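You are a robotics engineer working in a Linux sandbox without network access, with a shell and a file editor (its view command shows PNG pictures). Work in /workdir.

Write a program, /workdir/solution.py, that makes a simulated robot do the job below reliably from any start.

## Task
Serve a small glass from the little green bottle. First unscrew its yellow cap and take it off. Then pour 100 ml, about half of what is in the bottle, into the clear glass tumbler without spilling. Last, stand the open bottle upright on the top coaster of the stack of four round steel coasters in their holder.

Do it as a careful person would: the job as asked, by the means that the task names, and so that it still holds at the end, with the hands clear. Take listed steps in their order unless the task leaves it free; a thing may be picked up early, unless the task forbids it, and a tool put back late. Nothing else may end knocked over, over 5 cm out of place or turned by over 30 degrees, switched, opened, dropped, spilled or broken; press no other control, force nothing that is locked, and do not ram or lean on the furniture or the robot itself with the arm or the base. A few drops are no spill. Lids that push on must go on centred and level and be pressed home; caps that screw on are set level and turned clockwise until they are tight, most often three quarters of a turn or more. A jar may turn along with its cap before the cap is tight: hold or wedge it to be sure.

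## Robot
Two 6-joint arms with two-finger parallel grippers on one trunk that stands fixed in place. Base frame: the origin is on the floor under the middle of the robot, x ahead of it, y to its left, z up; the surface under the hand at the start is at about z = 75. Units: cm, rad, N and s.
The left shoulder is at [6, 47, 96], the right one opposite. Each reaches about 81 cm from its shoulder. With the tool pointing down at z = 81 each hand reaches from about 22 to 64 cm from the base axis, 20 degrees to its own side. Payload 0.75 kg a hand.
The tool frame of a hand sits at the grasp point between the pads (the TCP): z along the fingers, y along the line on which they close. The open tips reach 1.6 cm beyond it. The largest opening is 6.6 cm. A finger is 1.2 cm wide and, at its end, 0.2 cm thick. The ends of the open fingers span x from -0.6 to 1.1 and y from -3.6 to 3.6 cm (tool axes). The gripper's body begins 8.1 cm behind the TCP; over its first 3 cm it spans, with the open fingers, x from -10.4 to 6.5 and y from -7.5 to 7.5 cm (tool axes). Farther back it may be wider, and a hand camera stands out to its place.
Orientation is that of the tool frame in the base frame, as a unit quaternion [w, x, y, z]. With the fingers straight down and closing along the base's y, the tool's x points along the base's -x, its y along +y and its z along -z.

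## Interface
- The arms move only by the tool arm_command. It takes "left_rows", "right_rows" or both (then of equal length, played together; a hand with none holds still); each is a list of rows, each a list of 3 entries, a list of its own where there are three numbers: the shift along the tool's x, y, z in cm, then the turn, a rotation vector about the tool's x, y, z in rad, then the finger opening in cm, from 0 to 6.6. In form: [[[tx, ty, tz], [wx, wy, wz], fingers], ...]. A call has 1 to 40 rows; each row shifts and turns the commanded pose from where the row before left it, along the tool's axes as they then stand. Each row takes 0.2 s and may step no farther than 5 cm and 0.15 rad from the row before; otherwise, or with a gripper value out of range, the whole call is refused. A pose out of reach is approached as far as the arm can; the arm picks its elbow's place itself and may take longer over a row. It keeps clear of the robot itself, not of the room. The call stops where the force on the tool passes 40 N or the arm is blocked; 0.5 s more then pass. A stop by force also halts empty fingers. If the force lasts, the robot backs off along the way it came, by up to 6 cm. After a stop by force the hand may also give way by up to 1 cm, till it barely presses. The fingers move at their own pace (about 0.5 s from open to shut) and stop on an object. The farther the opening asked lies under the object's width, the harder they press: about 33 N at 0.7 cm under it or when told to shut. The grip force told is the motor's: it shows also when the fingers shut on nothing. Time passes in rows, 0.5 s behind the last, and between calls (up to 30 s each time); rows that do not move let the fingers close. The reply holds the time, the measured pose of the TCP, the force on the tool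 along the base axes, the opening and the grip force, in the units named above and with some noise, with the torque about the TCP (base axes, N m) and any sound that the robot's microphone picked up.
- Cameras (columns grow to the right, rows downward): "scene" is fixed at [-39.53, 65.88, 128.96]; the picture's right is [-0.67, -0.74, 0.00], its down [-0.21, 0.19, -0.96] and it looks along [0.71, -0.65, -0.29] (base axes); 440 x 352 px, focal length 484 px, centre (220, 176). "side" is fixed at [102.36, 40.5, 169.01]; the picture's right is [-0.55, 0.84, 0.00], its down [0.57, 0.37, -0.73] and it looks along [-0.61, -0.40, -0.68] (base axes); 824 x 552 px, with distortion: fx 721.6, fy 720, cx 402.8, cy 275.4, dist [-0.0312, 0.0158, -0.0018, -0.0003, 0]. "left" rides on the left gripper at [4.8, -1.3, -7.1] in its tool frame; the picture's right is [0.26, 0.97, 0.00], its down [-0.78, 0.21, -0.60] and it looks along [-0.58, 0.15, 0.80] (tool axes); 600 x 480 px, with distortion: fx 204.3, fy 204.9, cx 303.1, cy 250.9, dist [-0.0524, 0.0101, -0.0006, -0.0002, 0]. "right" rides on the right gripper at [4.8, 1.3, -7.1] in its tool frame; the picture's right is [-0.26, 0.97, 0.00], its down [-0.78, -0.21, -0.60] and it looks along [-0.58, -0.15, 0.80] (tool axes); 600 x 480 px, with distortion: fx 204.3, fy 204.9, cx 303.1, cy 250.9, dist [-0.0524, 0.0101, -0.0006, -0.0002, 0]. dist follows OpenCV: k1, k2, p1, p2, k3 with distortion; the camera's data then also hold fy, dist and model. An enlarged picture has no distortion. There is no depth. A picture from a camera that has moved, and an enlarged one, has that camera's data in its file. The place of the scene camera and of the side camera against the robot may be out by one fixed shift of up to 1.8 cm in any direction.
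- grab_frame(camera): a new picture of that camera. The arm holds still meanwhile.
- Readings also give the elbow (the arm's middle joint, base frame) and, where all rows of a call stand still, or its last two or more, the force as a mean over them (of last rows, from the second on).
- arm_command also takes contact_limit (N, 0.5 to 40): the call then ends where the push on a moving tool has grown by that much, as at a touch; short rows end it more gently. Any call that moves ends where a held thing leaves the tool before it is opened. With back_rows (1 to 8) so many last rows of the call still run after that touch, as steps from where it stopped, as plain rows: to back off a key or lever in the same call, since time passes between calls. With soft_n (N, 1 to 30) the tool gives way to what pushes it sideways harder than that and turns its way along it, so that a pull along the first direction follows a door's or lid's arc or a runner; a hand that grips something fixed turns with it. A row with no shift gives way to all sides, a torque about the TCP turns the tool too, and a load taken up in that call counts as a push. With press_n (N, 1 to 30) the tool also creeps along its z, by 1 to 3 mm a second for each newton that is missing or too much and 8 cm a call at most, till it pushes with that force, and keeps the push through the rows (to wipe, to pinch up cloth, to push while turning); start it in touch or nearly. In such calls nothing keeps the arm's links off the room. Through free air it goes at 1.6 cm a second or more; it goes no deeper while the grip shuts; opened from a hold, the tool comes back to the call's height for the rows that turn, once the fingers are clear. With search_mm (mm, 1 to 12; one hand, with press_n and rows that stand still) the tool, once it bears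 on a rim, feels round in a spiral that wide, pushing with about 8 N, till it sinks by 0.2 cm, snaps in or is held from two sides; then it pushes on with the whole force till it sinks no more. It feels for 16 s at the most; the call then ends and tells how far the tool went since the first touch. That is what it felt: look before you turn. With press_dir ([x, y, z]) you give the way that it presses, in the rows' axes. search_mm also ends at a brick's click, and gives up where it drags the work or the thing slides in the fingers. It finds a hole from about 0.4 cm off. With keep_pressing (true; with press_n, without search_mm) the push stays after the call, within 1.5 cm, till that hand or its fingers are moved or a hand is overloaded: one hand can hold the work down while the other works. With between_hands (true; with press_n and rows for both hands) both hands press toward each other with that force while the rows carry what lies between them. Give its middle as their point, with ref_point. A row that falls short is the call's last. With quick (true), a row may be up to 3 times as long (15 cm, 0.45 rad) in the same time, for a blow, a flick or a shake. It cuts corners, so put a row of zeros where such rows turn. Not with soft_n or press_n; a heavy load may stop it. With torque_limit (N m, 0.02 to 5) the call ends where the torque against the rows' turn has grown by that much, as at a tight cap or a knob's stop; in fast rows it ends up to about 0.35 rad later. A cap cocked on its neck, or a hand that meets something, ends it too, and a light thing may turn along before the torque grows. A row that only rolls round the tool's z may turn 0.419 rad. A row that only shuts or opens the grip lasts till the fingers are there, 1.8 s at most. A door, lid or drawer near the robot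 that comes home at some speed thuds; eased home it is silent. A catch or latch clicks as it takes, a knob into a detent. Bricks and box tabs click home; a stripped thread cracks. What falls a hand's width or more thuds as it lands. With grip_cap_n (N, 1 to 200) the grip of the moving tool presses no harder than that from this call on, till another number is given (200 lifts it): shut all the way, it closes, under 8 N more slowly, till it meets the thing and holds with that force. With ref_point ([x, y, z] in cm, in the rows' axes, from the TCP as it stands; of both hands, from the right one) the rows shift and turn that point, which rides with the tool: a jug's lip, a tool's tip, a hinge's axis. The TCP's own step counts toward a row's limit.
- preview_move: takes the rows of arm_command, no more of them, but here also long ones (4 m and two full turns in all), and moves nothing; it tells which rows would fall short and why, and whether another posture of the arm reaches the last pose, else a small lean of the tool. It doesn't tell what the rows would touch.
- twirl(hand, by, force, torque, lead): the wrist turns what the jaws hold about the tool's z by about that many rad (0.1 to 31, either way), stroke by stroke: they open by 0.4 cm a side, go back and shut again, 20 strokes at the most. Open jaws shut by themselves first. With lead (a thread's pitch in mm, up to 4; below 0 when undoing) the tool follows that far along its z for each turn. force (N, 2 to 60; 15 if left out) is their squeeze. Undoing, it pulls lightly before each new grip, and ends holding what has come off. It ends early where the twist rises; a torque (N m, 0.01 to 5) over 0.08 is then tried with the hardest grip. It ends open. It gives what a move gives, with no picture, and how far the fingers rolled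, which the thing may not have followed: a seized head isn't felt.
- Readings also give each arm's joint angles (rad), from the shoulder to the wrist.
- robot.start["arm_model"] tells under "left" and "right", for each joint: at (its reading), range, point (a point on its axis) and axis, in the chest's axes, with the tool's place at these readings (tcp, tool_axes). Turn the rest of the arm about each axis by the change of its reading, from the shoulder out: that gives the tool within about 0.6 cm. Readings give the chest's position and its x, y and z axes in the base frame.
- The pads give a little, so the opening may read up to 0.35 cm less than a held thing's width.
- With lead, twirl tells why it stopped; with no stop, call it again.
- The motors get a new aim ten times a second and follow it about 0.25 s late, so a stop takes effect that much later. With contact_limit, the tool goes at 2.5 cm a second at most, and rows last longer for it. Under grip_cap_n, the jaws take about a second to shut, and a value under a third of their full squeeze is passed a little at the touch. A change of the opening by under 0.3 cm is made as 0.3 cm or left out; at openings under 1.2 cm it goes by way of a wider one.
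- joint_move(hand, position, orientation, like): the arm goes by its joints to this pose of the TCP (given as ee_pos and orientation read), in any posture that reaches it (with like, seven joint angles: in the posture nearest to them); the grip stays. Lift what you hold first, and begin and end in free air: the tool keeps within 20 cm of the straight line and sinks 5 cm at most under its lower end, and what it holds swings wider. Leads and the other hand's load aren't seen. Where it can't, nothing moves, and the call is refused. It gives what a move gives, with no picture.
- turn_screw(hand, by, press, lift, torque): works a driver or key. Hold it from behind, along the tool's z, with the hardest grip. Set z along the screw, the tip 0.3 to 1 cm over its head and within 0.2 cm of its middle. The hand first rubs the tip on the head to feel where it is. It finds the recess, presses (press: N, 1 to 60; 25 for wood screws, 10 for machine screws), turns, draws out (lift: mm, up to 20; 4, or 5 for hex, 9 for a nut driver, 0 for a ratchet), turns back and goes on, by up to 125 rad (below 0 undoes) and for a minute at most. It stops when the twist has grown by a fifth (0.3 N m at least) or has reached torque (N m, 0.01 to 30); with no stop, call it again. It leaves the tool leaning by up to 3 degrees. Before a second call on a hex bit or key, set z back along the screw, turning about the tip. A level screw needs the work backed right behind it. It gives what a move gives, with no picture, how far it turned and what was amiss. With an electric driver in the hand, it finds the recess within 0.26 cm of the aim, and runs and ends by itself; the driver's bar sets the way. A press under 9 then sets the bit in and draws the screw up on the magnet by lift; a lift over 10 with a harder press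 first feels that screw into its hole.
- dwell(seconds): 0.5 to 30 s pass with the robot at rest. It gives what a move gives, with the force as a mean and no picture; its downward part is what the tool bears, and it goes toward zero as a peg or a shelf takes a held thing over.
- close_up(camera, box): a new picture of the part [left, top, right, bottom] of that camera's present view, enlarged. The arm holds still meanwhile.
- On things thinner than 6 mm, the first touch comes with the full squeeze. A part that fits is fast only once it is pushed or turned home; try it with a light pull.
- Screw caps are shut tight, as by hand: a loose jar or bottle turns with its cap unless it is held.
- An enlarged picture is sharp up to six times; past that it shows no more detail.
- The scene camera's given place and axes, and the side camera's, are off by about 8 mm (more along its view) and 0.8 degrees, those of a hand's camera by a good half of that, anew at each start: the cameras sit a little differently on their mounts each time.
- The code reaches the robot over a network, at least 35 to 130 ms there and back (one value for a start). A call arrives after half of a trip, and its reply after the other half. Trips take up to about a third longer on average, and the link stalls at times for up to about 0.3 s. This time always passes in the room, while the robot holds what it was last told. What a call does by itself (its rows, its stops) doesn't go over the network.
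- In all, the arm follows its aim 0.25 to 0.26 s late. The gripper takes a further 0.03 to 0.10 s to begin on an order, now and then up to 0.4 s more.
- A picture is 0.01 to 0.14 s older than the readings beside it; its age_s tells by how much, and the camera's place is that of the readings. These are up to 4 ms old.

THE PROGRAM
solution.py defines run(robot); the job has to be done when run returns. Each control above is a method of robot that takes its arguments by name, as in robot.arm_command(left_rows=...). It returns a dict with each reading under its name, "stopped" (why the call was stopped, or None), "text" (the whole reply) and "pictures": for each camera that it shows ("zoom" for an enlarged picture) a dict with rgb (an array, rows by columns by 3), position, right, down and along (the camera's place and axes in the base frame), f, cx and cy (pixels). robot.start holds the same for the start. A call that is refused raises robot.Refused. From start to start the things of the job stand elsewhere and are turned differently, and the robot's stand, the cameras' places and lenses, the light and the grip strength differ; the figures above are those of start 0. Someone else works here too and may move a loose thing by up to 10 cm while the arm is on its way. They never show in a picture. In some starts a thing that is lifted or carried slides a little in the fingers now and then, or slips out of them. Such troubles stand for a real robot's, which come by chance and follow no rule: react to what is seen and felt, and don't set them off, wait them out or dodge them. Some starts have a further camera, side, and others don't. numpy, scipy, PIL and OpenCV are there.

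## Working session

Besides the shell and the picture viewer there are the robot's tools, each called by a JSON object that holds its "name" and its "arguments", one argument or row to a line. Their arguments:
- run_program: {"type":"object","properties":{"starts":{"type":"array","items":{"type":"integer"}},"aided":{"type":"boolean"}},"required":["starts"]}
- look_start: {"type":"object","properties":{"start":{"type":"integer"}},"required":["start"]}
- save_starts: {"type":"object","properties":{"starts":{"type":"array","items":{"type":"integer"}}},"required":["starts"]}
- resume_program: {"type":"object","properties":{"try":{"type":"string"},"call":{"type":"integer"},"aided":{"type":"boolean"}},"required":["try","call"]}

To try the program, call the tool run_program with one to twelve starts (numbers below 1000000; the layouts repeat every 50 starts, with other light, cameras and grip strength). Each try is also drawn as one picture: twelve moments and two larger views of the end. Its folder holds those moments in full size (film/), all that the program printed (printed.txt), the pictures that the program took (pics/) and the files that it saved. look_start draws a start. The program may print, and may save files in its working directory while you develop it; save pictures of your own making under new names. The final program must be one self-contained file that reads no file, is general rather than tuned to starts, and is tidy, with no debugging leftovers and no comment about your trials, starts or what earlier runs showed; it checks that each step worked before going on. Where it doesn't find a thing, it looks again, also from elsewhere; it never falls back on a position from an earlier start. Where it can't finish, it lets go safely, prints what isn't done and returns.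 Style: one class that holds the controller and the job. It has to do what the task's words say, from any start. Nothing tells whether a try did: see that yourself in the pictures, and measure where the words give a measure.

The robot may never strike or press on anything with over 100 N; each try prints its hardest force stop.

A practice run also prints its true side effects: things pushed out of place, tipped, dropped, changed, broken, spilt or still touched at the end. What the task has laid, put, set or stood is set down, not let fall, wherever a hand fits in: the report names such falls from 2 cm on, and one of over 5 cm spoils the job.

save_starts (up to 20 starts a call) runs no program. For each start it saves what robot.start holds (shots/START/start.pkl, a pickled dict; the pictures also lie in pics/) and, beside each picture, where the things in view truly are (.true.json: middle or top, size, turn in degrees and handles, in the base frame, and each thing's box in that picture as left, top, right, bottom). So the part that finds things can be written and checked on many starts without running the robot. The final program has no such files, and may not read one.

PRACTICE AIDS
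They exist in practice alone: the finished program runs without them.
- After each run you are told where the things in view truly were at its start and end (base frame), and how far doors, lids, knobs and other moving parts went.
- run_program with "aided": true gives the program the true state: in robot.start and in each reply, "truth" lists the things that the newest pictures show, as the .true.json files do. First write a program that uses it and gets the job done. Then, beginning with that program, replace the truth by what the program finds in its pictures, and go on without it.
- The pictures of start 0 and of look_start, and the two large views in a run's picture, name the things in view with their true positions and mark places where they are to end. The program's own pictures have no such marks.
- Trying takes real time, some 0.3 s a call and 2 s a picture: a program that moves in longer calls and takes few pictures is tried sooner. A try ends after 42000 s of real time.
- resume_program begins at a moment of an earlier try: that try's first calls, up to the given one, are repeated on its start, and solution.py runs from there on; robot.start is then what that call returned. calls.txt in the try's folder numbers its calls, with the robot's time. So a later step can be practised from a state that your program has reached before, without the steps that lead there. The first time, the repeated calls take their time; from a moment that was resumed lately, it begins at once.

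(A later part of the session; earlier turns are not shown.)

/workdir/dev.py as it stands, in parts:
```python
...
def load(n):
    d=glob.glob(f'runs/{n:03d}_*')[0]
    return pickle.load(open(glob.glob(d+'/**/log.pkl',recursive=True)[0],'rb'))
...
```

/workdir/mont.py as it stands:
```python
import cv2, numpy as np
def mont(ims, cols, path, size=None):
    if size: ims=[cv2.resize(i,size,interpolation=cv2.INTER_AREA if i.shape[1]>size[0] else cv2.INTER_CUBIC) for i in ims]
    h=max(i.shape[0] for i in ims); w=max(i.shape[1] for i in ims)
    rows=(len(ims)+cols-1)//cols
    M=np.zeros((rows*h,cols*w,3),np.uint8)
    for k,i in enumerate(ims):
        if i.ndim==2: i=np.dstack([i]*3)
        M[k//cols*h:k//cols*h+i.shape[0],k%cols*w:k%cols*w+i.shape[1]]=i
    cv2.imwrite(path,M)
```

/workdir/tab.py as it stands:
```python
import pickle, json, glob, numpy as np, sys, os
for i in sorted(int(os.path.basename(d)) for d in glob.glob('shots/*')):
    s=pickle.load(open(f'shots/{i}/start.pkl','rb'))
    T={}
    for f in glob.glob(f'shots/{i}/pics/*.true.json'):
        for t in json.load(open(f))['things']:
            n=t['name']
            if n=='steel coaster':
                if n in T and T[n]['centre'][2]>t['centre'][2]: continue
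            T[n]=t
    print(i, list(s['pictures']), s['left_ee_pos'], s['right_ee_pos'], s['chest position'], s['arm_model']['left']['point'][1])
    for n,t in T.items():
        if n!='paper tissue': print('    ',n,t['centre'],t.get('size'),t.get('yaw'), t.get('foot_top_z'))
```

```bash
cd /workdir && cat src/10_vision.py && cat vt.py && cat dev.py && cat pics.py
```

```text
def project(pic, points):
    """Pixels of base-frame points in a picture."""
    d = np.asarray(points, float) - pic["position"]
    depth = np.maximum(d @ pic["along"], 0.5)
    x, y = d @ pic["right"] / depth, d @ pic["down"] / depth
    if "dist" in pic:
        k1, k2, p1, p2, k3 = pic["dist"]
        r = np.minimum(x * x + y * y, 5.0)
        gain = 1 + k1 * r + k2 * r ** 2 + k3 * r ** 3
        x, y = (x * gain + 2 * p1 * x * y + p2 * (r + 2 * x * x),
                y * gain + 2 * p2 * x * y + p1 * (r + 2 * y * y))
    return np.stack([pic["cx"] - 0.5 + pic["f"] * x, pic["cy"] - 0.5 + pic.get("fy", pic["f"]) * y], -1)


def sight_line(pic, pixel):
    """The direction in which a pixel looks."""
    lens = np.array([[pic["f"], 0, pic["cx"] - 0.5], [0, pic.get("fy", pic["f"]), pic["cy"] - 0.5], [0, 0, 1]])
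    x, y = cv2.undistortPoints(np.array([[pixel]], float), lens, np.array(pic.get("dist", [0.0] * 5))).ravel()
    return unit(pic["along"] + x * pic["right"] + y * pic["down"])


def in_picture(pic, pixels, margin=2):
    height, width = pic["rgb"].shape[:2]
    return ((pixels > margin) & (pixels < np.array([width, height]) - 1 - margin)).all(-1)


def colours(pic):
    """Per pixel: brightness, green over red and green over blue, as logarithms."""
    if "colours" not in pic:
        r, g, b = cv2.split(np.log(cv2.GaussianBlur(pic["rgb"].astype(np.float32), (0, 0), 0.8) + 10))
        pic["colours"] = cv2.merge([(r + g + b) * 0.25, g - r, g - b])
    return pic["colours"]


def sample(image, pixels):
    pixels = pixels.astype(np.float32)
    return cv2.remap(image, pixels[..., 0], pixels[..., 1], cv2.INTER_LINEAR, borderMode=cv2.BORDER_REPLICATE)


def outline(shape, foot, axis, eye, spacing=0.3):
    """Points of the shape's visible edges, their outward normals and the colour step expected."""
    heights, radii = np.array([row[:2] for row in shape.profile]).T
    eye_z = (eye - foot) @ axis
    towards = eye - foot - eye_z * axis
    eye_r = np.linalg.norm(towards)
    basis = np.array([unit(towards), np.cross(axis, unit(towards)), axis])
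    slopes = np.r_[-np.pi / 2, np.arctan2(-np.diff(radii), np.diff(heights)), np.pi / 2]
    parts = []

    def add(z, r, t, lean, colour, shift=0.0):
        z, r, t, lean = np.broadcast_arrays(z, r, t, lean)
        normal = np.c_[np.cos(t) * np.cos(lean), np.sin(t) * np.cos(lean), np.sin(lean)]
        point = np.c_[r * np.cos(t), r * np.sin(t), z] + shift * normal
        parts.append(np.c_[point, normal, np.tile(COLOUR_STEP[colour], (len(t), 1))])

    def circle(z, r):
        t = np.linspace(-np.pi, np.pi, int(2 * np.pi * r / spacing), endpoint=False)
        return t, np.arctan((r - eye_r * np.cos(t)) / (eye_z - z + 1e-9))

    for k, (z, r, colour) in enumerate(shape.profile):
        if colour == "clear":
            continue
        t, lean = circle(z, r)
        on_corner = (lean > slopes[k]) & (lean < slopes[k + 1])
        add(z, r, t[on_corner], lean[on_corner], colour)
        if k + 1 < len(heights):
            steps = max(1, round((heights[k + 1] - z) / spacing))
            zs = z + (np.arange(steps) + 0.5) / steps * (heights[k + 1] - z)
            rs = np.interp(zs, heights, radii)
            cosine = (rs + np.tan(slopes[k + 1]) * (zs - eye_z)) / eye_r
            seen = np.abs(cosine) < 1
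            for side in (-1, 1):
                add(zs[seen], rs[seen], side * np.arccos(cosine[seen]), slopes[k + 1], colour)
    for z, r, thickness in shape.circles:
        t, lean = circle(z, r)
        for shift in {-thickness, thickness}:
            add(z, r, t, lean, None, shift)
    edges = np.vstack(parts)
    if shape.opaque:
        way = unit(np.array([eye_r, 0, eye_z]) - edges[:, :3])
        ray = edges[:, None, :3] + way[:, None] * np.linspace(0.3, 14, 50)[:, None]
        inside = np.hypot(ray[..., 0], ray[..., 1]) < np.interp(ray[..., 2], heights, radii, 0, 0) - 0.03
        edges = edges[~inside.any(1)]
    return foot + edges[:, :3] @ basis, edges[:, 3:6] @ basis, edges[:, 6:]


def edge_candidates(pic, points, normals, steps, reach):
    """For each point the clearest edges along its normal: offsets (cm) and strengths (0 to 1)."""
    pixels = project(pic, points)
    shifts = [project(pic, points + 0.05 * v) - pixels for v in (normals, np.cross(normals, unit(points - pic["position"])))]
    tangent = unit(shifts[1])
    across = (shifts[0] - tangent * (shifts[0] * tangent).sum(1, keepdims=True)) / 0.05
    per_cm = np.linalg.norm(across, axis=1)
    span = int(np.clip(reach * np.median(per_cm), 4, 70))
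    line = pixels[:, None] + np.arange(-span, span + 1)[:, None] * unit(across)[:, None]
    values = np.mean([sample(colours(pic), line + k * tangent[:, None]) for k in (-2, -1, 0, 1, 2)], 0)
    step = values[:, :-2] - values[:, 2:]
    coloured = steps.any(1)[:, None]
    strength = np.linalg.norm(step, axis=2) * np.where(coloured, 0.35, 1.0)
    strength += np.maximum(0, (step * steps[:, None]).sum(2))
    before, middle, after = strength[:, :-2], strength[:, 1:-1], strength[:, 2:]
    peak = (middle > before) & (middle >= after) & in_picture(pic, line[:, 2:-2])
    place = np.arange(2 - span, span - 1) + (after - before) / (2 * np.maximum(2 * middle - before - after, 1e-6))
    best = np.argsort(-middle * peak, axis=1)[:, :6]
    height = np.take_along_axis(middle * peak, best, 1) ** 2
    offsets = np.clip(np.take_along_axis(place, best, 1), -span, span) / per_cm[:, None]
    return offsets, height / (height + 0.1 ** 2), per_cm


def best_match(jacobian, offsets, strengths, coarse, fine, starts):
    """The parameters (unit normal a priori) that lay most points on edges, and the points' merits."""
    count = jacobian.shape[1]
    x = np.random.default_rng(0).normal(size=(starts, count))
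    x[0] = 0
    widths = np.repeat(np.geomspace(coarse, fine, 7), 2)
    for width in widths:
        miss = offsets - (x @ jacobian.T)[..., None]
        merit = strengths * np.exp(-0.5 * (miss / width) ** 2)
        weight = merit / (merit.sum(2, keepdims=True) + 0.4) / (3 * width) ** 2
        system = (jacobian.T * weight.sum(2)[:, None]) @ jacobian + np.eye(count)
        x += np.linalg.solve(system, ((weight * miss).sum(2) @ jacobian - x)[..., None])[..., 0]
    merit = (strengths * np.exp(-0.5 * ((offsets - (x @ jacobian.T)[..., None]) / fine) ** 2)).max(2)
    winner = np.argmax(merit.sum(1) - 0.5 * (x ** 2).sum(1))
    return x[winner], merit[winner]


def fit_shape(pic, shape, foot, axis, slack=0.7, lean=deg(5)):
    """Fits a shape's foot and axis to a picture, starting within about slack and lean of them."""
    half = shape.profile[-1][0] / 2
    middle, quality = foot + half * axis, 0.0
    for scale, starts in ((1.0, 80), (0.5, 30), (0.25, 1)):
        points, normals, steps = outline(shape, middle - half * axis, axis, pic["position"])
        seen = in_picture(pic, project(pic, points))
        if seen.mean() < 0.5:
            return Record(foot=foot, axis=axis, quality=0.0, eye=pic["position"])
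        points, normals, steps = points[seen], normals[seen], steps[seen]
        view = middle - pic["position"]
        deep = max(0.05 * np.linalg.norm(view), slack)
        shifts = scale * (slack * np.eye(3) + (deep - slack) * np.outer(unit(view), unit(view)))
        turns = scale * lean * turn_onto(UP, axis)[:, :2]
        jacobian = np.c_[normals @ shifts, np.cross(points - middle, normals) @ turns]
        offsets, strengths, per_cm = edge_candidates(pic, points, normals, steps, scale * 2.5 * slack)
        fine = max(0.04, 0.8 / np.median(per_cm))
        x, merit = best_match(jacobian, offsets, strengths, max(fine, 0.4 * scale * slack), fine, starts)
        middle, axis = middle + shifts @ x[:3], rot(turns @ x[3:]) @ axis
        quality = merit.mean() * min(1.0, seen.mean() / 0.8)
    return Record(foot=middle - half * axis, axis=axis, quality=quality, eye=pic["position"])


from dev import *
import time
for f in sorted(glob.glob('src/[01]*.py')): exec(open(f).read())
np.set_printoptions(suppress=True,linewidth=200,precision=2)
def draw(pic,shape,fit,im=None,col=(255,255,0)):
    if im is None: im=(255*(pic['rgb'][:,:,::-1]/255)**0.75).astype(np.uint8).copy()
    P,N,S=outline(shape,fit.foot,fit.axis,pic['position'])
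    for u,v in project(pic,P):
        if 0<=u<im.shape[1]-1 and 0<=v<im.shape[0]-1: im[int(round(v)),int(round(u))]=col; im[int(v),int(u)]=col
    return im
def jpic(path):
    import json
    p=json.load(open(path+'.json')); p={k:(np.array(v) if isinstance(v,list) else v) for k,v in p.items()}; p['rgb']=cv2.imread(path+'.png')[:,:,::-1].copy(); return p
def allpics(n):
    L=load(n); return [(i,k,p) for i,e in enumerate(L) if i>0 for k,p in e['r']['pictures'].items()]
import pickle, numpy as np, cv2, glob
from mont import mont
def load(n):
    d=glob.glob(f'runs/{n:03d}_*')[0]
    return pickle.load(open(glob.glob(d+'/**/log.pkl',recursive=True)[0],'rb'))
def proj(p,X):
    d=np.atleast_2d(X)-p['position']; z=d@p['along']; x=d@p['right']/z; y=d@p['down']/z
    if 'dist' in p:
        k1,k2,p1,p2,k3=p['dist']; r=x*x+y*y; g=1+k1*r+k2*r*r+k3*r**3
        x,y=x*g+2*p1*x*y+p2*(r+2*x*x),y*g+p1*(r+2*y*y)+2*p2*x*y
    return np.c_[p['cx']+p['f']*x,p['cy']+p.get('fy',p['f'])*y]
def circ(c,r,z): 
    a=np.linspace(0,2*np.pi,40); return np.c_[c[0]+r*np.cos(a),c[1]+r*np.sin(a),a*0+z]
def over(p,T):
    im=p['rgb'][:,:,::-1].copy()
    for n,r,z in (('lid',2.05,90.1),('smoothie bottle',2.8,75),('tumbler',3.9,84.2),('coaster holder',4.1,78.1)):
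        if n in T:
            X=circ(T[n]['centre'],r,z)
            if ((X-p['position'])@p['along']).min()>1:
                cv2.polylines(im,[np.clip(proj(p,X),-3000,3000).astype(np.int32)],True,(255,255,0),1)
    return im
import sys
from dev import *
n=int(sys.argv[1]); L=load(n)
P=[(i,k,p) for i,e in enumerate(L) if i>0 for k,p in e['r']['pictures'].items()]
if len(sys.argv)==2: print(' '.join(f'{j}:{i}{k[0]}' for j,(i,k,p) in enumerate(P))); sys.exit()
sel=eval(sys.argv[2]); ims=[]
for j in sel:
    if j>=len(P): continue
    i,k,p=P[j]; im=p['rgb'][:,:,::-1].copy(); s=min(480/im.shape[1],384/im.shape[0])*(float(sys.argv[4]) if len(sys.argv)>4 else 1); im=cv2.resize(im,None,fx=s,fy=s,interpolation=cv2.INTER_AREA)
    cv2.putText(im,f'{j}:{i} {k}',(3,14),0,0.5,(255,255,0),1); ims.append(im)
mont(ims,int(sys.argv[3]) if len(sys.argv)>3 else 4,'v/h.png')
```

```bash
cd /workdir && cat base.py && cat exp.py
```

```text
import numpy as np, pickle, cv2
from scipy.spatial.transform import Rotation as Rot

UP=np.array([0,0,1.0])
def rot(v): return Rot.from_rotvec(np.asarray(v,float)).as_matrix()
def rotvec(R): return Rot.from_matrix(R).as_rotvec()
def unit(v): return np.asarray(v,float)/np.linalg.norm(v)
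def frame(yaw,pitch,roll=0.0):
    z=np.array([np.cos(yaw)*np.cos(pitch),np.sin(yaw)*np.cos(pitch),-np.sin(pitch)])
    y=np.array([-np.sin(yaw),np.cos(yaw),0])
    return np.column_stack([np.cross(y,z),y,z])@rot([0,0,roll])
J=[0,1,3,4,5,6]
class Kin:
    def __init__(s,m,chest):
        s.at=np.array(m['at'])[J]; s.ax=np.array([unit(m['axis'][j]) for j in J]); s.pt=np.array(m['point'])[J]+chest
        s.rng=np.array(m['range'])[J]; s.p0=np.array(m['tcp'])+chest
        s.R0=Rot.from_matrix(np.array(m['tool_axes']).T).as_matrix()
    def fk(s,q,jac=False):
        R=np.eye(3); t=np.zeros(3); A=[];P=[]
        for a,p,d in zip(s.ax,s.pt,q-s.at):
            A.append(R@a);P.append(R@p+t)
            Q=rot(a*d); t=t+R@(p-Q@p); R=R@Q
        p=R@s.p0+t
        if jac:
            A=np.array(A);P=np.array(P)
            return p,R@s.R0,np.vstack([np.cross(A,p-P).T,A.T]),P
        return p,R@s.R0
    def ik(s,p,R,q):
        q=np.array(q,float)
        for i in range(60):
            a,B,Jm,_=s.fk(q,True)
            e=np.r_[p-a,20*rotvec(R@B.T)]; Jm[3:]*=20
            if np.linalg.norm(e)<1e-3: break
            d=np.linalg.solve(Jm.T@Jm+0.3*np.eye(6),Jm.T@e)
            q=q+d*min(1,0.3/np.abs(d).max())
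        return q,np.linalg.norm(e)
class Ctl:
    def __init__(s,robot):
        s.robot=robot; s.r=robot.start; s.log=[]
        s.kin={h:Kin(s.r['arm_model'][h],np.array(s.r['chest position'])) for h in('left','right')}
        s.cmd={h:s.pose(h) for h in s.kin}; s.grip={h:s.r[h+'_gripper_width'] for h in s.kin}
        s.truth={}
        s.note(s.r,'start')
    def note(s,r,name):
        for t in r.get('truth',[]):
            if t['name']!='steel coaster': s.truth[t['name']]=t
        if 'left_ee_pos' in r: s.r=r
        s.log.append(dict(name=name,r=r,last={k:v for k,v in s.r.items() if k not in('pictures','truth','text')},cmd={h:(c[0].copy(),c[1].copy()) for h,c in s.cmd.items()}))
        if r.get('stopped'): print('STOP',name,r['stopped'])
        return r
    def call(s,name,**k): return s.note(getattr(s.robot,name)(**k),name)
    def pose(s,h):
        w,x,y,z=s.r[h+'_orientation']
        return np.array(s.r[h+'_ee_pos'],float),Rot.from_quat([x,y,z,w]).as_matrix()
    def q(s,h): return np.array(s.r[h+'_joint angles'])[J]
    def path(s,h,poses,grip=None,**k):
        if grip is not None: s.grip[h]=grip
        rows=[];p,R=s.cmd[h]
        for a,B in poses:
            rows.append([(R.T@(a-p)).tolist(),rotvec(R.T@B).tolist(),s.grip[h]]); p,R=a,B
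        for i in range(0,len(rows),40):
            s.cmd[h]=poses[min(i+40,len(rows))-1]
            r=s.call('arm_command',**{h+'_rows':rows[i:i+40]},**k)
            if r['stopped'] or 'short' in r['text']:
                print(r['text'][-300:]); s.cmd[h]=s.pose(h); break
        return r
    def line(s,h,p,R=None,v=2.5,w=0.12,**k):
        a,A=s.cmd[h]; R=A if R is None else R; p=np.array(p,float)
        d=rotvec(A.T@R); n=int(max(1,np.ceil(np.linalg.norm(p-a)/v),np.ceil(np.linalg.norm(d)/w)))
        return s.path(h,[(a+(p-a)*i/n,A@rot(d*i/n)) for i in range(1,n+1)]+[(p,R)],**k)
    def radial(s,h,p,pitch,roll=0,dyaw=0):
        d=np.array(p)-s.kin[h].pt[1]
        return frame(np.arctan2(d[1],d[0])+dyaw,pitch,roll)
    def jpath(s,h,p,R,q1=None):
        K=s.kin[h]; q0,_=K.ik(*s.cmd[h],s.q(h))
        if q1 is None: q1=q0
        q1,e=K.ik(np.array(p,float),R,q1)
        if e>0.3: print('unreachable',p,e); return
        n=int(np.ceil(max(np.abs(q1-q0)/np.array([.05,.05,.05,.08,.06,.1]))))+1
        return s.path(h,[K.fk(q0+(q1-q0)*i/n) for i in range(1,n+1)]+[K.fk(q1)])
    def show(s,h,tag=''):
        p,R=s.pose(h); a,A=s.cmd[h]; qc,_=s.kin[h].ik(a,A,s.q(h)); f=s.kin[h].fk(s.q(h))
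        print(tag,h,'t',s.r['t'],'p',p,'dp',(p-a).round(2),'dR',np.degrees(rotvec(R@A.T)).round(1),'q',s.q(h),'dq',np.degrees(s.q(h)-qc).round(2),'fk',(f[0]-p).round(2),'F',s.r[h+'_force'],'w',s.r[h+'_gripper_width'],s.r[h+'_grip_force'])
    def save(s): pickle.dump(s.log,open('log.pkl','wb'))
np.set_printoptions(suppress=True,linewidth=250,precision=3)
def project(p,X):
    d=np.atleast_2d(X)-p['position']; z=np.maximum(d@p['along'],0.5); x=d@p['right']/z; y=d@p['down']/z
    if 'dist' in p:
        k1,k2,p1,p2,k3=p['dist']; r=np.minimum(x*x+y*y,4); g=1+k1*r+k2*r*r+k3*r**3
        x,y=x*g+2*p1*x*y+p2*(r+2*x*x),y*g+p1*(r+2*y*y)+2*p2*x*y
    return np.c_[p['cx']+p['f']*x,p['cy']+p.get('fy',p['f'])*y]
def zoom(c,cam,X,rad):
    p=c.call('grab_frame',camera=cam)['pictures'][cam] if cam not in c.robot.start['pictures'] or cam in('left','right') else c.robot.start['pictures'][cam]
    u,v=project(p,X)[0]; h=p['f']*rad/((np.array(X)-p['position'])@p['along']); H,W=p['rgb'].shape[:2]
    b=[int(max(0,u-h*W/H)),int(max(0,v-h)),int(min(W,u+h*W/H)),int(min(H,v+h))]
    if b[2]-b[0]>20 and b[3]-b[1]>20: c.call('close_up',camera=cam,box=b)
def settle(c,h,p,R,n=3,tol=0.1):
    for i in range(n):
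        a,A=c.pose(h); e=np.array(p)-a; w=rotvec(R@A.T)
        if np.linalg.norm(e)<tol and np.linalg.norm(w)<0.01: break
        c.line(h,c.cmd[h][0]+e,rot(w)@c.cmd[h][1])
D=np.radians
def run(robot):
    c=Ctl(robot); T=c.truth; c.grip['left']=4.0; c.grip['right']=2.8
    try:
        G=np.array([59.4,-6.1,84.2]); B=np.array([33.1,-0.9,75.0])
        pl,Rl=c.pose('left'); base=Rl.T@(B-pl); ax=Rl.T@UP
        p,R=c.cmd['right']; c.line('right',p+UP*4,v=2)
        h=unit([Rl[0,2],Rl[1,2],0])
        c.line('left',pl+UP*3,v=1); c.line('left',pl+UP*3-12*h,v=2); c.show('left')
        R=frame(D(60),D(90)); c.line('right',c.cmd['right'][0],R)
        c.line('right',B+[0,0,4.5],v=2); c.show('right')
        for k in range(7):
            c.line('right',c.cmd['right'][0]-UP*0.6,v=0.6); print(c.r['right_ee_pos'],c.r['right_force'],T['lid']['centre'],T['lid']['foot_top_z'],T['lid']['tilt'])
            if T['lid']['foot_top_z'][0]<75.1: break
        c.line('right',c.cmd['right'][0],grip=6.0); c.line('right',B+[0,0,20]); print(T['lid'])
        cam=G+[22*np.cos(D(283)),22*np.sin(D(283)),5]
        R=frame(D(75),D(28)); p=cam-R@[4.8,1.3,-7.1]
        q,e=c.kin['right'].ik(p,R,[0.4,0.6,1.3,1.2,0.9,-1.0]); print(q,e)
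        c.line('right',[40,-20,102]); c.jpath('right',p,R,q); c.show('right')
        c.call('grab_frame',camera='right'); zoom(c,'right',G-[0,0,2],10)
        def pose(phi):
            p=G.copy()
            for i in range(4):
                R=c.radial('left',p,D(15),phi); b=R@ax; d=unit([b[0],b[1],0]) if abs(phi)>0.3 else -R[:,1]*np.sign(phi+1e-9)*1
                th=np.arccos(b[2]); dn=d*np.cos(th)-UP*np.sin(th)
                lip=G-1.3*d+UP*np.interp(np.degrees(th),[0,40,60,75,90],[10,6,3.6,2.6,2.2])
                p=lip-R@base-14.8*b-1.6*dn
            return p,R,np.degrees(th)
        p,R,th=pose(D(-25)); print(p,th,R@ax)
        c.line('left',c.cmd['left'][0]+UP*7)
        R0=c.radial('left',p,D(15)); c.line('left',p+UP*2,R0,v=1.5); c.show('left'); c.call('grab_frame',camera='left')
        c.path('left',[(p+UP*2,R0@rot([0,0,D(-a)])) for a in range(1,26,3)]); 
        settle(c,'left',p,R,2); c.show('left'); c.call('grab_frame',camera='left'); zoom(c,'right',G,12); print(T['smoothie bottle'])
        off=c.cmd['left'][0]-p; a0=25
        for a in (35,45,50,55,60,64,68,72,75,78):
            c.path('left',[(lambda x:(x[0]+off,x[1]))(pose(D(-t))) for t in np.linspace(a0,a,int(a-a0)+1)[1:]]); a0=a
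            c.call('dwell',seconds=1.5); p,R,th=pose(D(-a))
            print(a,round(th,1),(c.pose('left')[0]-p).round(2),T['smoothie bottle'],T.get('tumbler'),[l for l in c.r['text'].split('\n') if not l.startswith(('left','right','chest','t:'))])
            c.call('close_up',camera='right',box=[230,0,480,200]); c.call('grab_frame',camera='left')
        zoom(c,'side',G,12);zoom(c,'scene',G,12); zoom(c,'right',G-[0,0,5],7)
    finally: c.save()
```

```bash
cd /workdir && ls runs runs/009* runs/008* && python3 pics.py 8 && python3 pics.py 9 && python3 pics.py 7 && python3 pics.py 6 && python3 tab.py | head -40; cat runs/009*/printed.txt | cut -c1-420 | head -40
```

```text
runs:
003_start4
004_start4
005_start4
006_start1
007_start1
008_start1
009_start1

runs/008_start1:
calls.txt
film
film.png
log.pkl
pics
printed.txt
solution.py

runs/009_start1:
calls.txt
film
film.png
log.pkl
pics
printed.txt
solution.py
0:9l
0:17r 1:18r 2:19z 3:22l 4:26l 5:27r 6:28z 7:31z 8:32l 9:35z 10:36l 11:39z 12:40l 13:43z 14:44l 15:47z 16:48l 17:51z 18:52l 19:55z 20:56l 21:59z 22:60l 23:63z 24:64l 25:67z 26:68l 27:69s 28:70z 29:71s 30:72z 31:73r 32:74z
0:2r 1:3z 2:15l 3:18l 4:20l 5:26l 6:32r 7:33z 8:38r 9:39z 10:40z 11:41l 12:42z 13:44l 14:45z 15:46z
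0:2r 1:3z 2:7l 3:8z 4:11l 5:12z 6:15l 7:16z 8:17z 9:20l 10:21z 11:24l 12:26l 13:32l 14:36r 15:37z 16:42r 17:43z 18:48r 19:49z 20:50z 21:51z
0 ['scene', 'right', 'left', 'side'] [32.5, 14.13, 104.77] [33.04, -12.7, 104.72] [-0.0, 0.0, 96.0] [6.0, 47.0, 0.0]
     smoothie bottle [49.3, 3.4, 82.4] [5.6, 5.6, 14.8] 49.0 [75.0, 89.8]
     tumbler [44.4, -10.3, 79.6] [8.0, 7.8, 9.2] 45.0 [75.0, 84.2]
     steel coaster [46.0, 14.0, 77.7] [8.2, 8.2, 0.7] -90.0 [77.4, 78.1]
     lid [49.3, 3.4, 89.4] [4.1, 4.1, 1.5] 49.0 [88.6, 90.1]
     coaster holder [46.0, 14.0, 76.8] [9.7, 9.7, 3.6] -90.0 [75.0, 78.6]
     tissue box [27.2, 37.5, 81.4] [11.4, 11.4, 12.8] -70.0 [75.0, 87.8]
     marble paperweight [63.5, 21.9, 78.6] [8.5, 8.5, 7.2] -80.0 [75.0, 82.2]
1 ['scene', 'right', 'left', 'side'] [32.15, 14.81, 104.79] [33.38, -11.77, 104.72] [-0.0, 0.0, 96.02] [6.0, 47.0, 0.0]
     smoothie bottle [38.5, 0.8, 82.4] [5.6, 5.6, 14.8] 38.0 [75.0, 89.8]
     tumbler [59.4, -6.1, 79.6] [8.0, 7.8, 9.2] 12.0 [75.0, 84.2]
     steel coaster [46.0, 19.0, 77.7] [8.2, 8.2, 0.7] -90.0 [77.4, 78.1]
     lid [38.5, 0.8, 89.4] [4.1, 4.1, 1.5] 38.0 [88.6, 90.1]
     coaster holder [46.0, 19.0, 76.8] [9.7, 9.7, 3.6] -90.0 [75.0, 78.6]
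     marble paperweight [58.3, 21.0, 78.6] [8.5, 8.5, 7.2] -80.0 [75.0, 82.2]
     tissue box [27.2, 42.5, 81.4] [11.4, 11.4, 12.8] -70.0 [75.0, 87.8]
2 ['scene', 'right', 'left', 'side'] [29.92, 19.08, 109.76] [28.63, -4.26, 104.67] [0.0, 0.01, 96.01] [6.0, 47.0, 0.0]
     smoothie bottle [38.2, 6.9, 82.4] [5.6, 5.6, 14.8] -119.0 [75.0, 89.8]
     tumbler [59.0, 5.8, 79.6] [8.0, 7.8, 9.2] 152.0 [75.0, 84.2]
     steel coaster [46.0, 19.0, 77.7] [8.2, 8.2, 0.7] -90.0 [77.4, 78.1]
     lid [38.2, 6.9, 89.4] [4.1, 4.1, 1.5] -119.0 [88.6, 90.1]
     coaster holder [46.0, 19.0, 76.8] [9.7, 9.7, 3.6] -90.0 [75.0, 78.6]
     tissue box [27.2, 42.5, 81.4] [11.4, 11.4, 12.8] -70.0 [75.0, 87.8]
3 ['scene', 'right', 'left', 'side'] [36.48, 20.49, 104.75] [26.78, -11.2, 109.28] [0.01, 0.01, 95.99] [6.0, 47.0, 0.0]
     smoothie bottle [35.4, -1.4, 82.4] [5.6, 5.6, 14.8] 115.0 [75.0, 89.8]
     tumbler [55.5, -4.8, 79.6] [8.0, 7.8, 9.2] 176.0 [75.0, 84.2]
     steel coaster [46.0, 14.0, 77.7] [8.2, 8.2, 0.7] -90.0 [77.4, 78.1]
     lid [35.4, -1.4, 89.4] [4.1, 4.1, 1.5] 115.0 [88.6, 90.1]
     coaster holder [46.0, 14.0, 76.8] [9.7, 9.7, 3.6] -90.0 [75.0, 78.6]
     tissue box [27.2, 37.5, 81.4] [11.4, 11.4, 12.8] -70.0 [75.0, 87.8]
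     marble paperweight [63.5, 12.2, 78.6] [8.5, 8.5, 7.2] -80.0 [75.0, 82.2]
     potted ivy [37.0, 58.2, 84.1] [41.7, 37.1, 36.4] -90.0 [65.9, 102.3]
4 ['scene', 'right', 'left', 'side'] [31.84, 15.56, 104.8] [26.85, -10.99, 108.3] [0.0, -0.02, 96.01] [6.0, 47.0, 0.0]
     smoothie bottle [35.6, -3.4, 82.4] [5.6, 5.6, 14.8] 47.0 [75.0, 89.8]
     tumbler [46.5, 4.4, 79.6] [8.0, 7.8, 9.2] 167.0 [75.0, 84.2]
     steel coaster [46.0, 19.0, 77.7] [8.2, 8.2, 0.7] -90.0 [77.4, 78.1]
     lid [35.6, -3.4, 89.4] [4.1, 4.1, 1.5] 47.0 [88.6, 90.1]
     coaster holder [46.0, 19.0, 76.8] [9.7, 9.7, 3.6] -90.0 [75.0, 78.6]
     tissue box [27.2, 42.5, 81.4] [11.4, 11.4, 12.8] -70.0 [75.0, 87.8]
     marble paperweight [63.5, 11.9, 78.6] [8.5, 8.5, 7.2] -80.0 [75.0, 82.2]
 left t 68.5 p [27.12  9.25 84.66] dp [-0.04 -0.05 -1.04] dR [ 0.7  0.4 -0.2] q [ 1.058  0.485  2.496 -0.009 -1.133  0.002] dq [ 0.03  1.96 -0.53 -0.24 -0.75  0.07] fk [-0.04 -0.02  0.03] F [4.9, -9.6, -19.8] w 5.03 33.0
 right t 76.1 p [33.4  -0.3  81.16] dp [0.3  0.6  1.66] dR [ 1.6 -0.8  0.2] q [ 1.04   0.806  1.154  0.002  1.152 -0.012] dq [ 0.04 -1.4  -0.68  0.12  0.34 -0.2 ] fk [-0.04 -0.01 -0.02] F [2.9, 6.3, 5.2] w 3.86 33.0
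[33.42, -0.29, 80.53] [2.8, 5.2, 5.6] [33.2, -1.2, 80.0] [79.1, 80.9] 4
[33.42, -0.28, 80.04] [3.2, 5.3, 5.1] [33.2, -1.2, 79.5] [78.6, 80.4] 4
[33.44, -0.29, 79.39] [3.2, 4.3, 4.6] [33.2, -1.2, 78.8] [77.9, 79.8] 4
[33.41, -0.3, 78.61] [-0.1, -0.5, 4.6] [33.2, -1.2, 78.1] [77.2, 79.0] 4
[33.43, -0.28, 78.1] [0.0, -0.2, 5.0] [33.2, -1.2, 77.6] [76.6, 78.5] 4
[33.4, -0.28, 77.46] [-0.5, -0.7, 4.7] [33.2, -1.2, 76.9] [76.0, 77.8] 4
[33.4, -0.29, 76.83] [-1.7, -2.5, 5.3] [33.2, -1.2, 76.3] [75.4, 77.2] 4
{'name': 'lid', 'centre': [33.2, -1.1, 75.7], 'size': [4.1, 4.1, 1.5], 'yaw': -176.0, 'tilt': 0, 'foot_top_z': [75.0, 76.5]}
[ 0.178  1.041  0.75   1.13   1.082 -1.568] 5.417702368481709e-05
 right t 93.4 p [ 67.66 -19.26  90.81] dp [-0.15  0.38  0.71] dR [1.3 0.2 0.5] q [ 0.182  1.04   0.742  1.15   1.096 -1.562] dq [ 0.2  -0.04 -0.45  1.16  0.81  0.35] fk [-0.05  0.09 -0.05] F [-31.4, -6.2, 2.5] w 5.96 0.0
[ 55.36  -10.341  86.05 ] 24.089030432664728 [0.292 0.285 0.913]
 left t 100.7 p [ 54.79 -10.5   88.26] dp [-0.57 -0.16  0.21] dR [-0.4  0.3 -0.3] q [ 0.867  1.04   0.965 -0.012 -0.175  0.021] dq [ 0.39 -0.89  1.4  -0.72 -0.7   1.28] fk [-0.02 -0.02  0.07] F [-21.5, 25.0, 2.4] w 4.98 32.2
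 left t 105.2 p [ 55.43 -10.65  87.25] dp [-0.1  -0.57  2.57] dR [-1.2 -1.8 -0.4] q [ 0.864  1.087  0.92   0.03  -0.194  0.401] dq [ 0.45 -1.9   0.06  1.74 -0.25 -2.25] fk [-0.04  0.   -0.02] F [-18.5, 19.5, 11.9] w 4.98 31.8
{'name': 'smoothie bottle', 'centre': [55.3, -10.2, 87.0], 'size': [5.6, 5.6, 14.8], 'yaw': 54.0, 'tilt': 24, 'foot_top_z': [78.8, 95.1]}
35 33.7 [ 0.59 -0.06  1.81] {'name': 'smoothie bottle', 'centre': [55.3, -10.6, 87.4], 'size': [5.6, 5.6, 14.8], 'yaw': 56.0, 'tilt': 33, 'foot_top_z': [79.5, 95.4]} {'name': 'tumbler', 'centre': [60.0, -6.8, 79.7], 'size': [8.0, 7.8, 9.2], 'yaw': 23.0, 'tilt': 3, 'foot_top_z': [74.9, 84.6]} []
45 43.3 [-0.03  0.07 -0.98] {'name': 'smoothie bottle', 'centre': [54.3, -11.1, 84.6], 'size': [5.6, 5.6, 14.8], 'yaw': 63.0, 'tilt': 44, 'foot_top_z': [76.8, 92.3]} {'name': 'tumbler', 'centre': [60.1, -6.4, 79.6], 'size': [8.0, 7.8, 9.2], 'yaw': 24.0, 'tilt': 0, 'foot_top_z': [75.0, 84.2]} []
50 48.1 [ 0.12  0.25 -1.1 ] {'name': 'smoothie bottle', 'centre': [54.3, -11.2, 84.4], 'size': [5.6, 5.6, 14.8], 'yaw': 66.0, 'tilt': 48, 'foot_top_z': [76.9, 91.9]} {'name': 'tumbler', 'centre': [60.1, -6.4, 79.6], 'size': [8.0, 7.8, 9.2], 'yaw': 24.0, 'tilt': 0, 'foot_top_z': [75.0, 84.2]} []
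55 52.9 [ 0.14  0.28 -1.21] {'name': 'smoothie bottle', 'centre': [54.2, -11.4, 84.2], 'size': [5.6, 5.6, 14.8], 'yaw': 70.0, 'tilt': 53, 'foot_top_z': [77.0, 91.5]} {'name': 'tumbler', 'centre': [60.1, -6.4, 79.6], 'size': [8.0, 7.8, 9.2], 'yaw': 24.0, 'tilt': 0, 'foot_top_z': [75.0, 84.2]} []
60 57.7 [ 0.07  0.24 -1.23] {'name': 'smoothie bottle', 'centre': [54.0, -11.6, 84.2], 'size': [5.6, 5.6, 14.8], 'yaw': 74.0, 'tilt': 58, 'foot_top_z': [77.3, 91.1]} {'name': 'tumbler', 'centre': [60.1, -6.4, 79.6], 'size': [8.0, 7.8, 9.2], 'yaw': 24.0, 'tilt': 0, 'foot_top_z': [75.0, 84.2]} []
64 61.5 [ 0.13  0.28 -1.18] {'name': 'smoothie bottle', 'centre': [54.1, -11.8, 84.3], 'size': [5.6, 5.6, 14.8], 'yaw': 79.0, 'tilt': 62, 'foot_top_z': [77.8, 90.9]} {'name': 'tumbler', 'centre': [60.1, -6.4, 79.6], 'size': [8.0, 7.8, 9.2], 'yaw': 24.0, 'tilt': 0, 'foot_top_z': [75.0, 84.2]} []
68 65.3 [-0.01  0.26 -1.41] {'name': 'smoothie bottle', 'centre': [53.9, -11.9, 84.3], 'size': [5.6, 5.6, 14.8], 'yaw': 84.0, 'tilt': 65, 'foot_top_z': [78.0, 90.6]} {'name': 'tumbler', 'centre': [60.1, -6.4, 79.6], 'size': [8.0, 7.8, 9.2], 'yaw': 24.0, 'tilt': 0, 'foot_top_z': [75.0, 84.2]} []
72 69.1 [-0.17  0.2  -1.53] {'name': 'smoothie bottle', 'centre': [53.8, -12.1, 84.4], 'size': [5.6, 5.6, 14.8], 'yaw': 90.0, 'tilt': 69, 'foot_top_z': [78.5, 90.4]} {'name': 'tumbler', 'centre': [60.1, -6.4, 79.6], 'size': [8.0, 7.8, 9.2], 'yaw': 24.0, 'tilt': 0, 'foot_top_z': [75.0, 84.2]} []
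75 72.0 [-0.17  0.18 -1.52] {'name': 'smoothie bottle', 'centre': [53.9, -12.2, 84.6], 'size': [5.6, 5.6, 14.8], 'yaw': 96.0, 'tilt': 72, 'foot_top_z': [78.9, 90.3]} {'name': 'tumbler', 'centre': [60.1, -6.4, 79.6], 'size': [8.0, 7.8, 9.2], 'yaw': 24.0, 'tilt': 0, 'foot_top_z': [75.0, 84.2]} []
78 74.8 [-0.08  0.19 -1.37] {'name': 'smoothie bottle', 'centre': [54.0, -12.3, 84.9], 'size': [5.6, 5.6, 14.8], 'yaw': 102.0, 'tilt': 75, 'foot_top_z': [79.5, 90.3]} {'name': 'tumbler', 'centre': [60.1, -6.4, 79.6], 'size': [8.0, 7.8, 9.2], 'yaw': 24.0, 'tilt': 0, 'foot_top_z': [75.0, 84.2]} []Traceback (most recent call last):
  File "/workdir/tab.py", line 11, in <module>
    print(i, list(s['pictures']), s['left_ee_pos'], s['right_ee_pos'], s['chest position'], s['arm_model']['left']['point'][1])
    ~~~~~^^^^^^^^^^^^^^^^^^^^^^^^^^^^^^^^^^^^^^^^^^^^^^^^^^^^^^^^^^^^^^^^^^^^^^^^^^^^^^^^^^^^^^^^^^^^^^^^^^^^^^^^^^^^^^^^^^^^^^
BrokenPipeError: [Errno 32] Broken pipe
```

View /workdir/start0/pics/000_side.png

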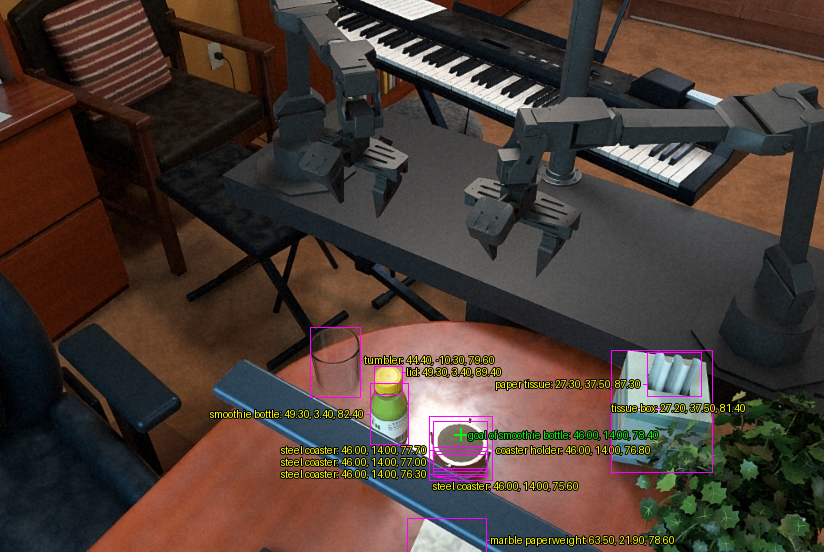

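```bash
cd /workdir && python3 pics.py 8 "range(16)" 4 && cp v/h.png v/h8.png && python3 pics.py 9 "[0,1,2,3,5,6,8,19,20,21,23,25,26,28,30,32]" 4 && cp v/h.png v/h9.png; python3 tab.py > v/tab.txt; python3 - <<'E'
import json,glob,numpy as np
for n in range(30):
    T={}
    for f in glob.glob(f'shots/{n}/pics/*.true.json'):
        d=json.load(open(f))
        d=d['things'] if isinstance(d,dict) and 'things' in d else d
        for t in d: T[t['name']]=t
    print(n,[ (k[:4],T[k].get('centre',T[k].get('middle'))[:2]) for k in ('smoothie bottle','tumbler','coaster holder','marble paperweight','tissue box') if k in T])
E
```

```text
0 [('smoo', [49.3, 3.4]), ('tumb', [44.4, -10.3]), ('coas', [46.0, 14.0]), ('marb', [63.5, 21.9]), ('tiss', [27.2, 37.5])]
1 [('smoo', [38.5, 0.8]), ('tumb', [59.4, -6.1]), ('coas', [46.0, 19.0]), ('marb', [58.3, 21.0]), ('tiss', [27.2, 42.5])]
2 [('smoo', [38.2, 6.9]), ('tumb', [59.0, 5.8]), ('coas', [46.0, 19.0]), ('tiss', [27.2, 42.5])]
3 [('smoo', [35.4, -1.4]), ('tumb', [55.5, -4.8]), ('coas', [46.0, 14.0]), ('marb', [63.5, 12.2]), ('tiss', [27.2, 37.5])]
4 [('smoo', [35.6, -3.4]), ('tumb', [46.5, 4.4]), ('coas', [46.0, 19.0]), ('marb', [63.5, 11.9]), ('tiss', [27.2, 42.5])]
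5 [('smoo', [45.4, 9.5]), ('tumb', [55.7, 5.9]), ('coas', [46.0, 19.0]), ('tiss', [27.2, 42.5])]
6 [('smoo', [40.4, -11.3]), ('tumb', [50.7, -0.9]), ('coas', [46.0, 14.0]), ('tiss', [27.2, 37.5])]
7 [('smoo', [34.1, -9.3]), ('tumb', [48.6, -2.0]), ('coas', [46.0, 14.0]), ('tiss', [27.2, 37.5])]
8 [('smoo', [47.6, -3.8]), ('tumb', [58.9, -1.6]), ('coas', [46.0, 14.0]), ('marb', [68.0, 16.0]), ('tiss', [27.2, 37.5])]
9 [('smoo', [45.8, -2.5]), ('tumb', [57.3, -2.2]), ('coas', [46.0, 14.0]), ('marb', [57.1, 16.0]), ('tiss', [27.2, 37.5])]
10 [('smoo', [48.3, -0.4]), ('tumb', [43.8, -9.5]), ('coas', [46.0, 14.0]), ('tiss', [27.2, 37.5])]
11 [('smoo', [40.2, -4.9]), ('tumb', [53.5, -0.8]), ('coas', [46.0, 14.0]), ('marb', [63.5, 20.8]), ('tiss', [27.2, 37.5])]
12 [('smoo', [46.2, 1.8]), ('tumb', [59.7, -7.1]), ('coas', [46.0, 14.0]), ('marb', [63.5, 19.0]), ('tiss', [27.2, 37.5])]
13 [('smoo', [36.1, -11.5]), ('tumb', [57.6, -2.2]), ('coas', [46.0, 14.0]), ('tiss', [27.2, 37.5])]
14 [('smoo', [34.4, 1.9]), ('tumb', [50.6, -3.0]), ('coas', [46.0, 19.0]), ('marb', [63.5, 29.2]), ('tiss', [27.2, 42.5])]
15 [('smoo', [43.0, 4.7]), ('tumb', [59.1, 0.9]), ('coas', [46.0, 19.0]), ('tiss', [27.2, 42.5])]
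16 [('smoo', [36.8, 5.6]), ('tumb', [48.4, 3.2]), ('coas', [46.0, 19.0]), ('tiss', [27.2, 42.5])]
17 [('smoo', [41.0, 6.7]), ('tumb', [52.7, -1.4]), ('coas', [46.0, 19.0]), ('marb', [63.5, 24.2]), ('tiss', [27.2, 42.5])]
18 [('smoo', [40.9, 1.6]), ('tumb', [58.9, 8.0]), ('coas', [46.0, 19.0]), ('tiss', [27.2, 42.5])]
19 [('smoo', [39.9, -8.6]), ('tumb', [57.6, -1.2]), ('coas', [46.0, 14.0]), ('marb', [63.5, 20.3]), ('tiss', [27.2, 37.5])]
20 [('smoo', [48.4, -6.5]), ('tumb', [59.1, -6.1]), ('coas', [46.0, 19.0]), ('marb', [63.5, 12.7]), ('tiss', [27.2, 42.5])]
21 [('smoo', [33.1, -9.4]), ('tumb', [50.7, -1.4]), ('coas', [46.0, 14.0]), ('marb', [58.0, 16.0]), ('tiss', [27.2, 37.5])]
22 [('smoo', [39.8, 1.3]), ('tumb', [52.8, -2.6]), ('coas', [46.0, 14.0]), ('tiss', [27.2, 37.5])]
23 [('smoo', [33.4, -1.0]), ('tumb', [50.4, -11.5]), ('coas', [46.0, 14.0]), ('marb', [58.8, 16.0]), ('tiss', [27.2, 37.5])]
24 [('smoo', [45.8, 8.2]), ('tumb', [53.0, -5.4]), ('coas', [46.0, 19.0]), ('tiss', [27.2, 42.5])]
25 [('smoo', [42.2, -6.5]), ('tumb', [57.4, -10.9]), ('coas', [46.0, 14.0]), ('tiss', [27.2, 37.5])]
26 [('smoo', [40.8, 5.6]), ('tumb', [54.6, -3.3]), ('coas', [46.0, 19.0]), ('marb', [63.5, 16.1]), ('tiss', [27.2, 42.5])]
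27 [('smoo', [39.6, -8.4]), ('tumb', [51.1, 3.4]), ('coas', [46.0, 14.0]), ('marb', [63.5, 20.8]), ('tiss', [27.2, 37.5])]
28 [('smoo', [42.2, -9.2]), ('tumb', [56.6, -4.8]), ('coas', [46.0, 14.0]), ('marb', [63.5, 10.3]), ('tiss', [27.2, 37.5])]
29 [('smoo', [37.5, -3.1]), ('tumb', [51.7, -1.0]), ('coas', [46.0, 19.0]), ('marb', [63.5, 15.7]), ('tiss', [27.2, 42.5])]
```

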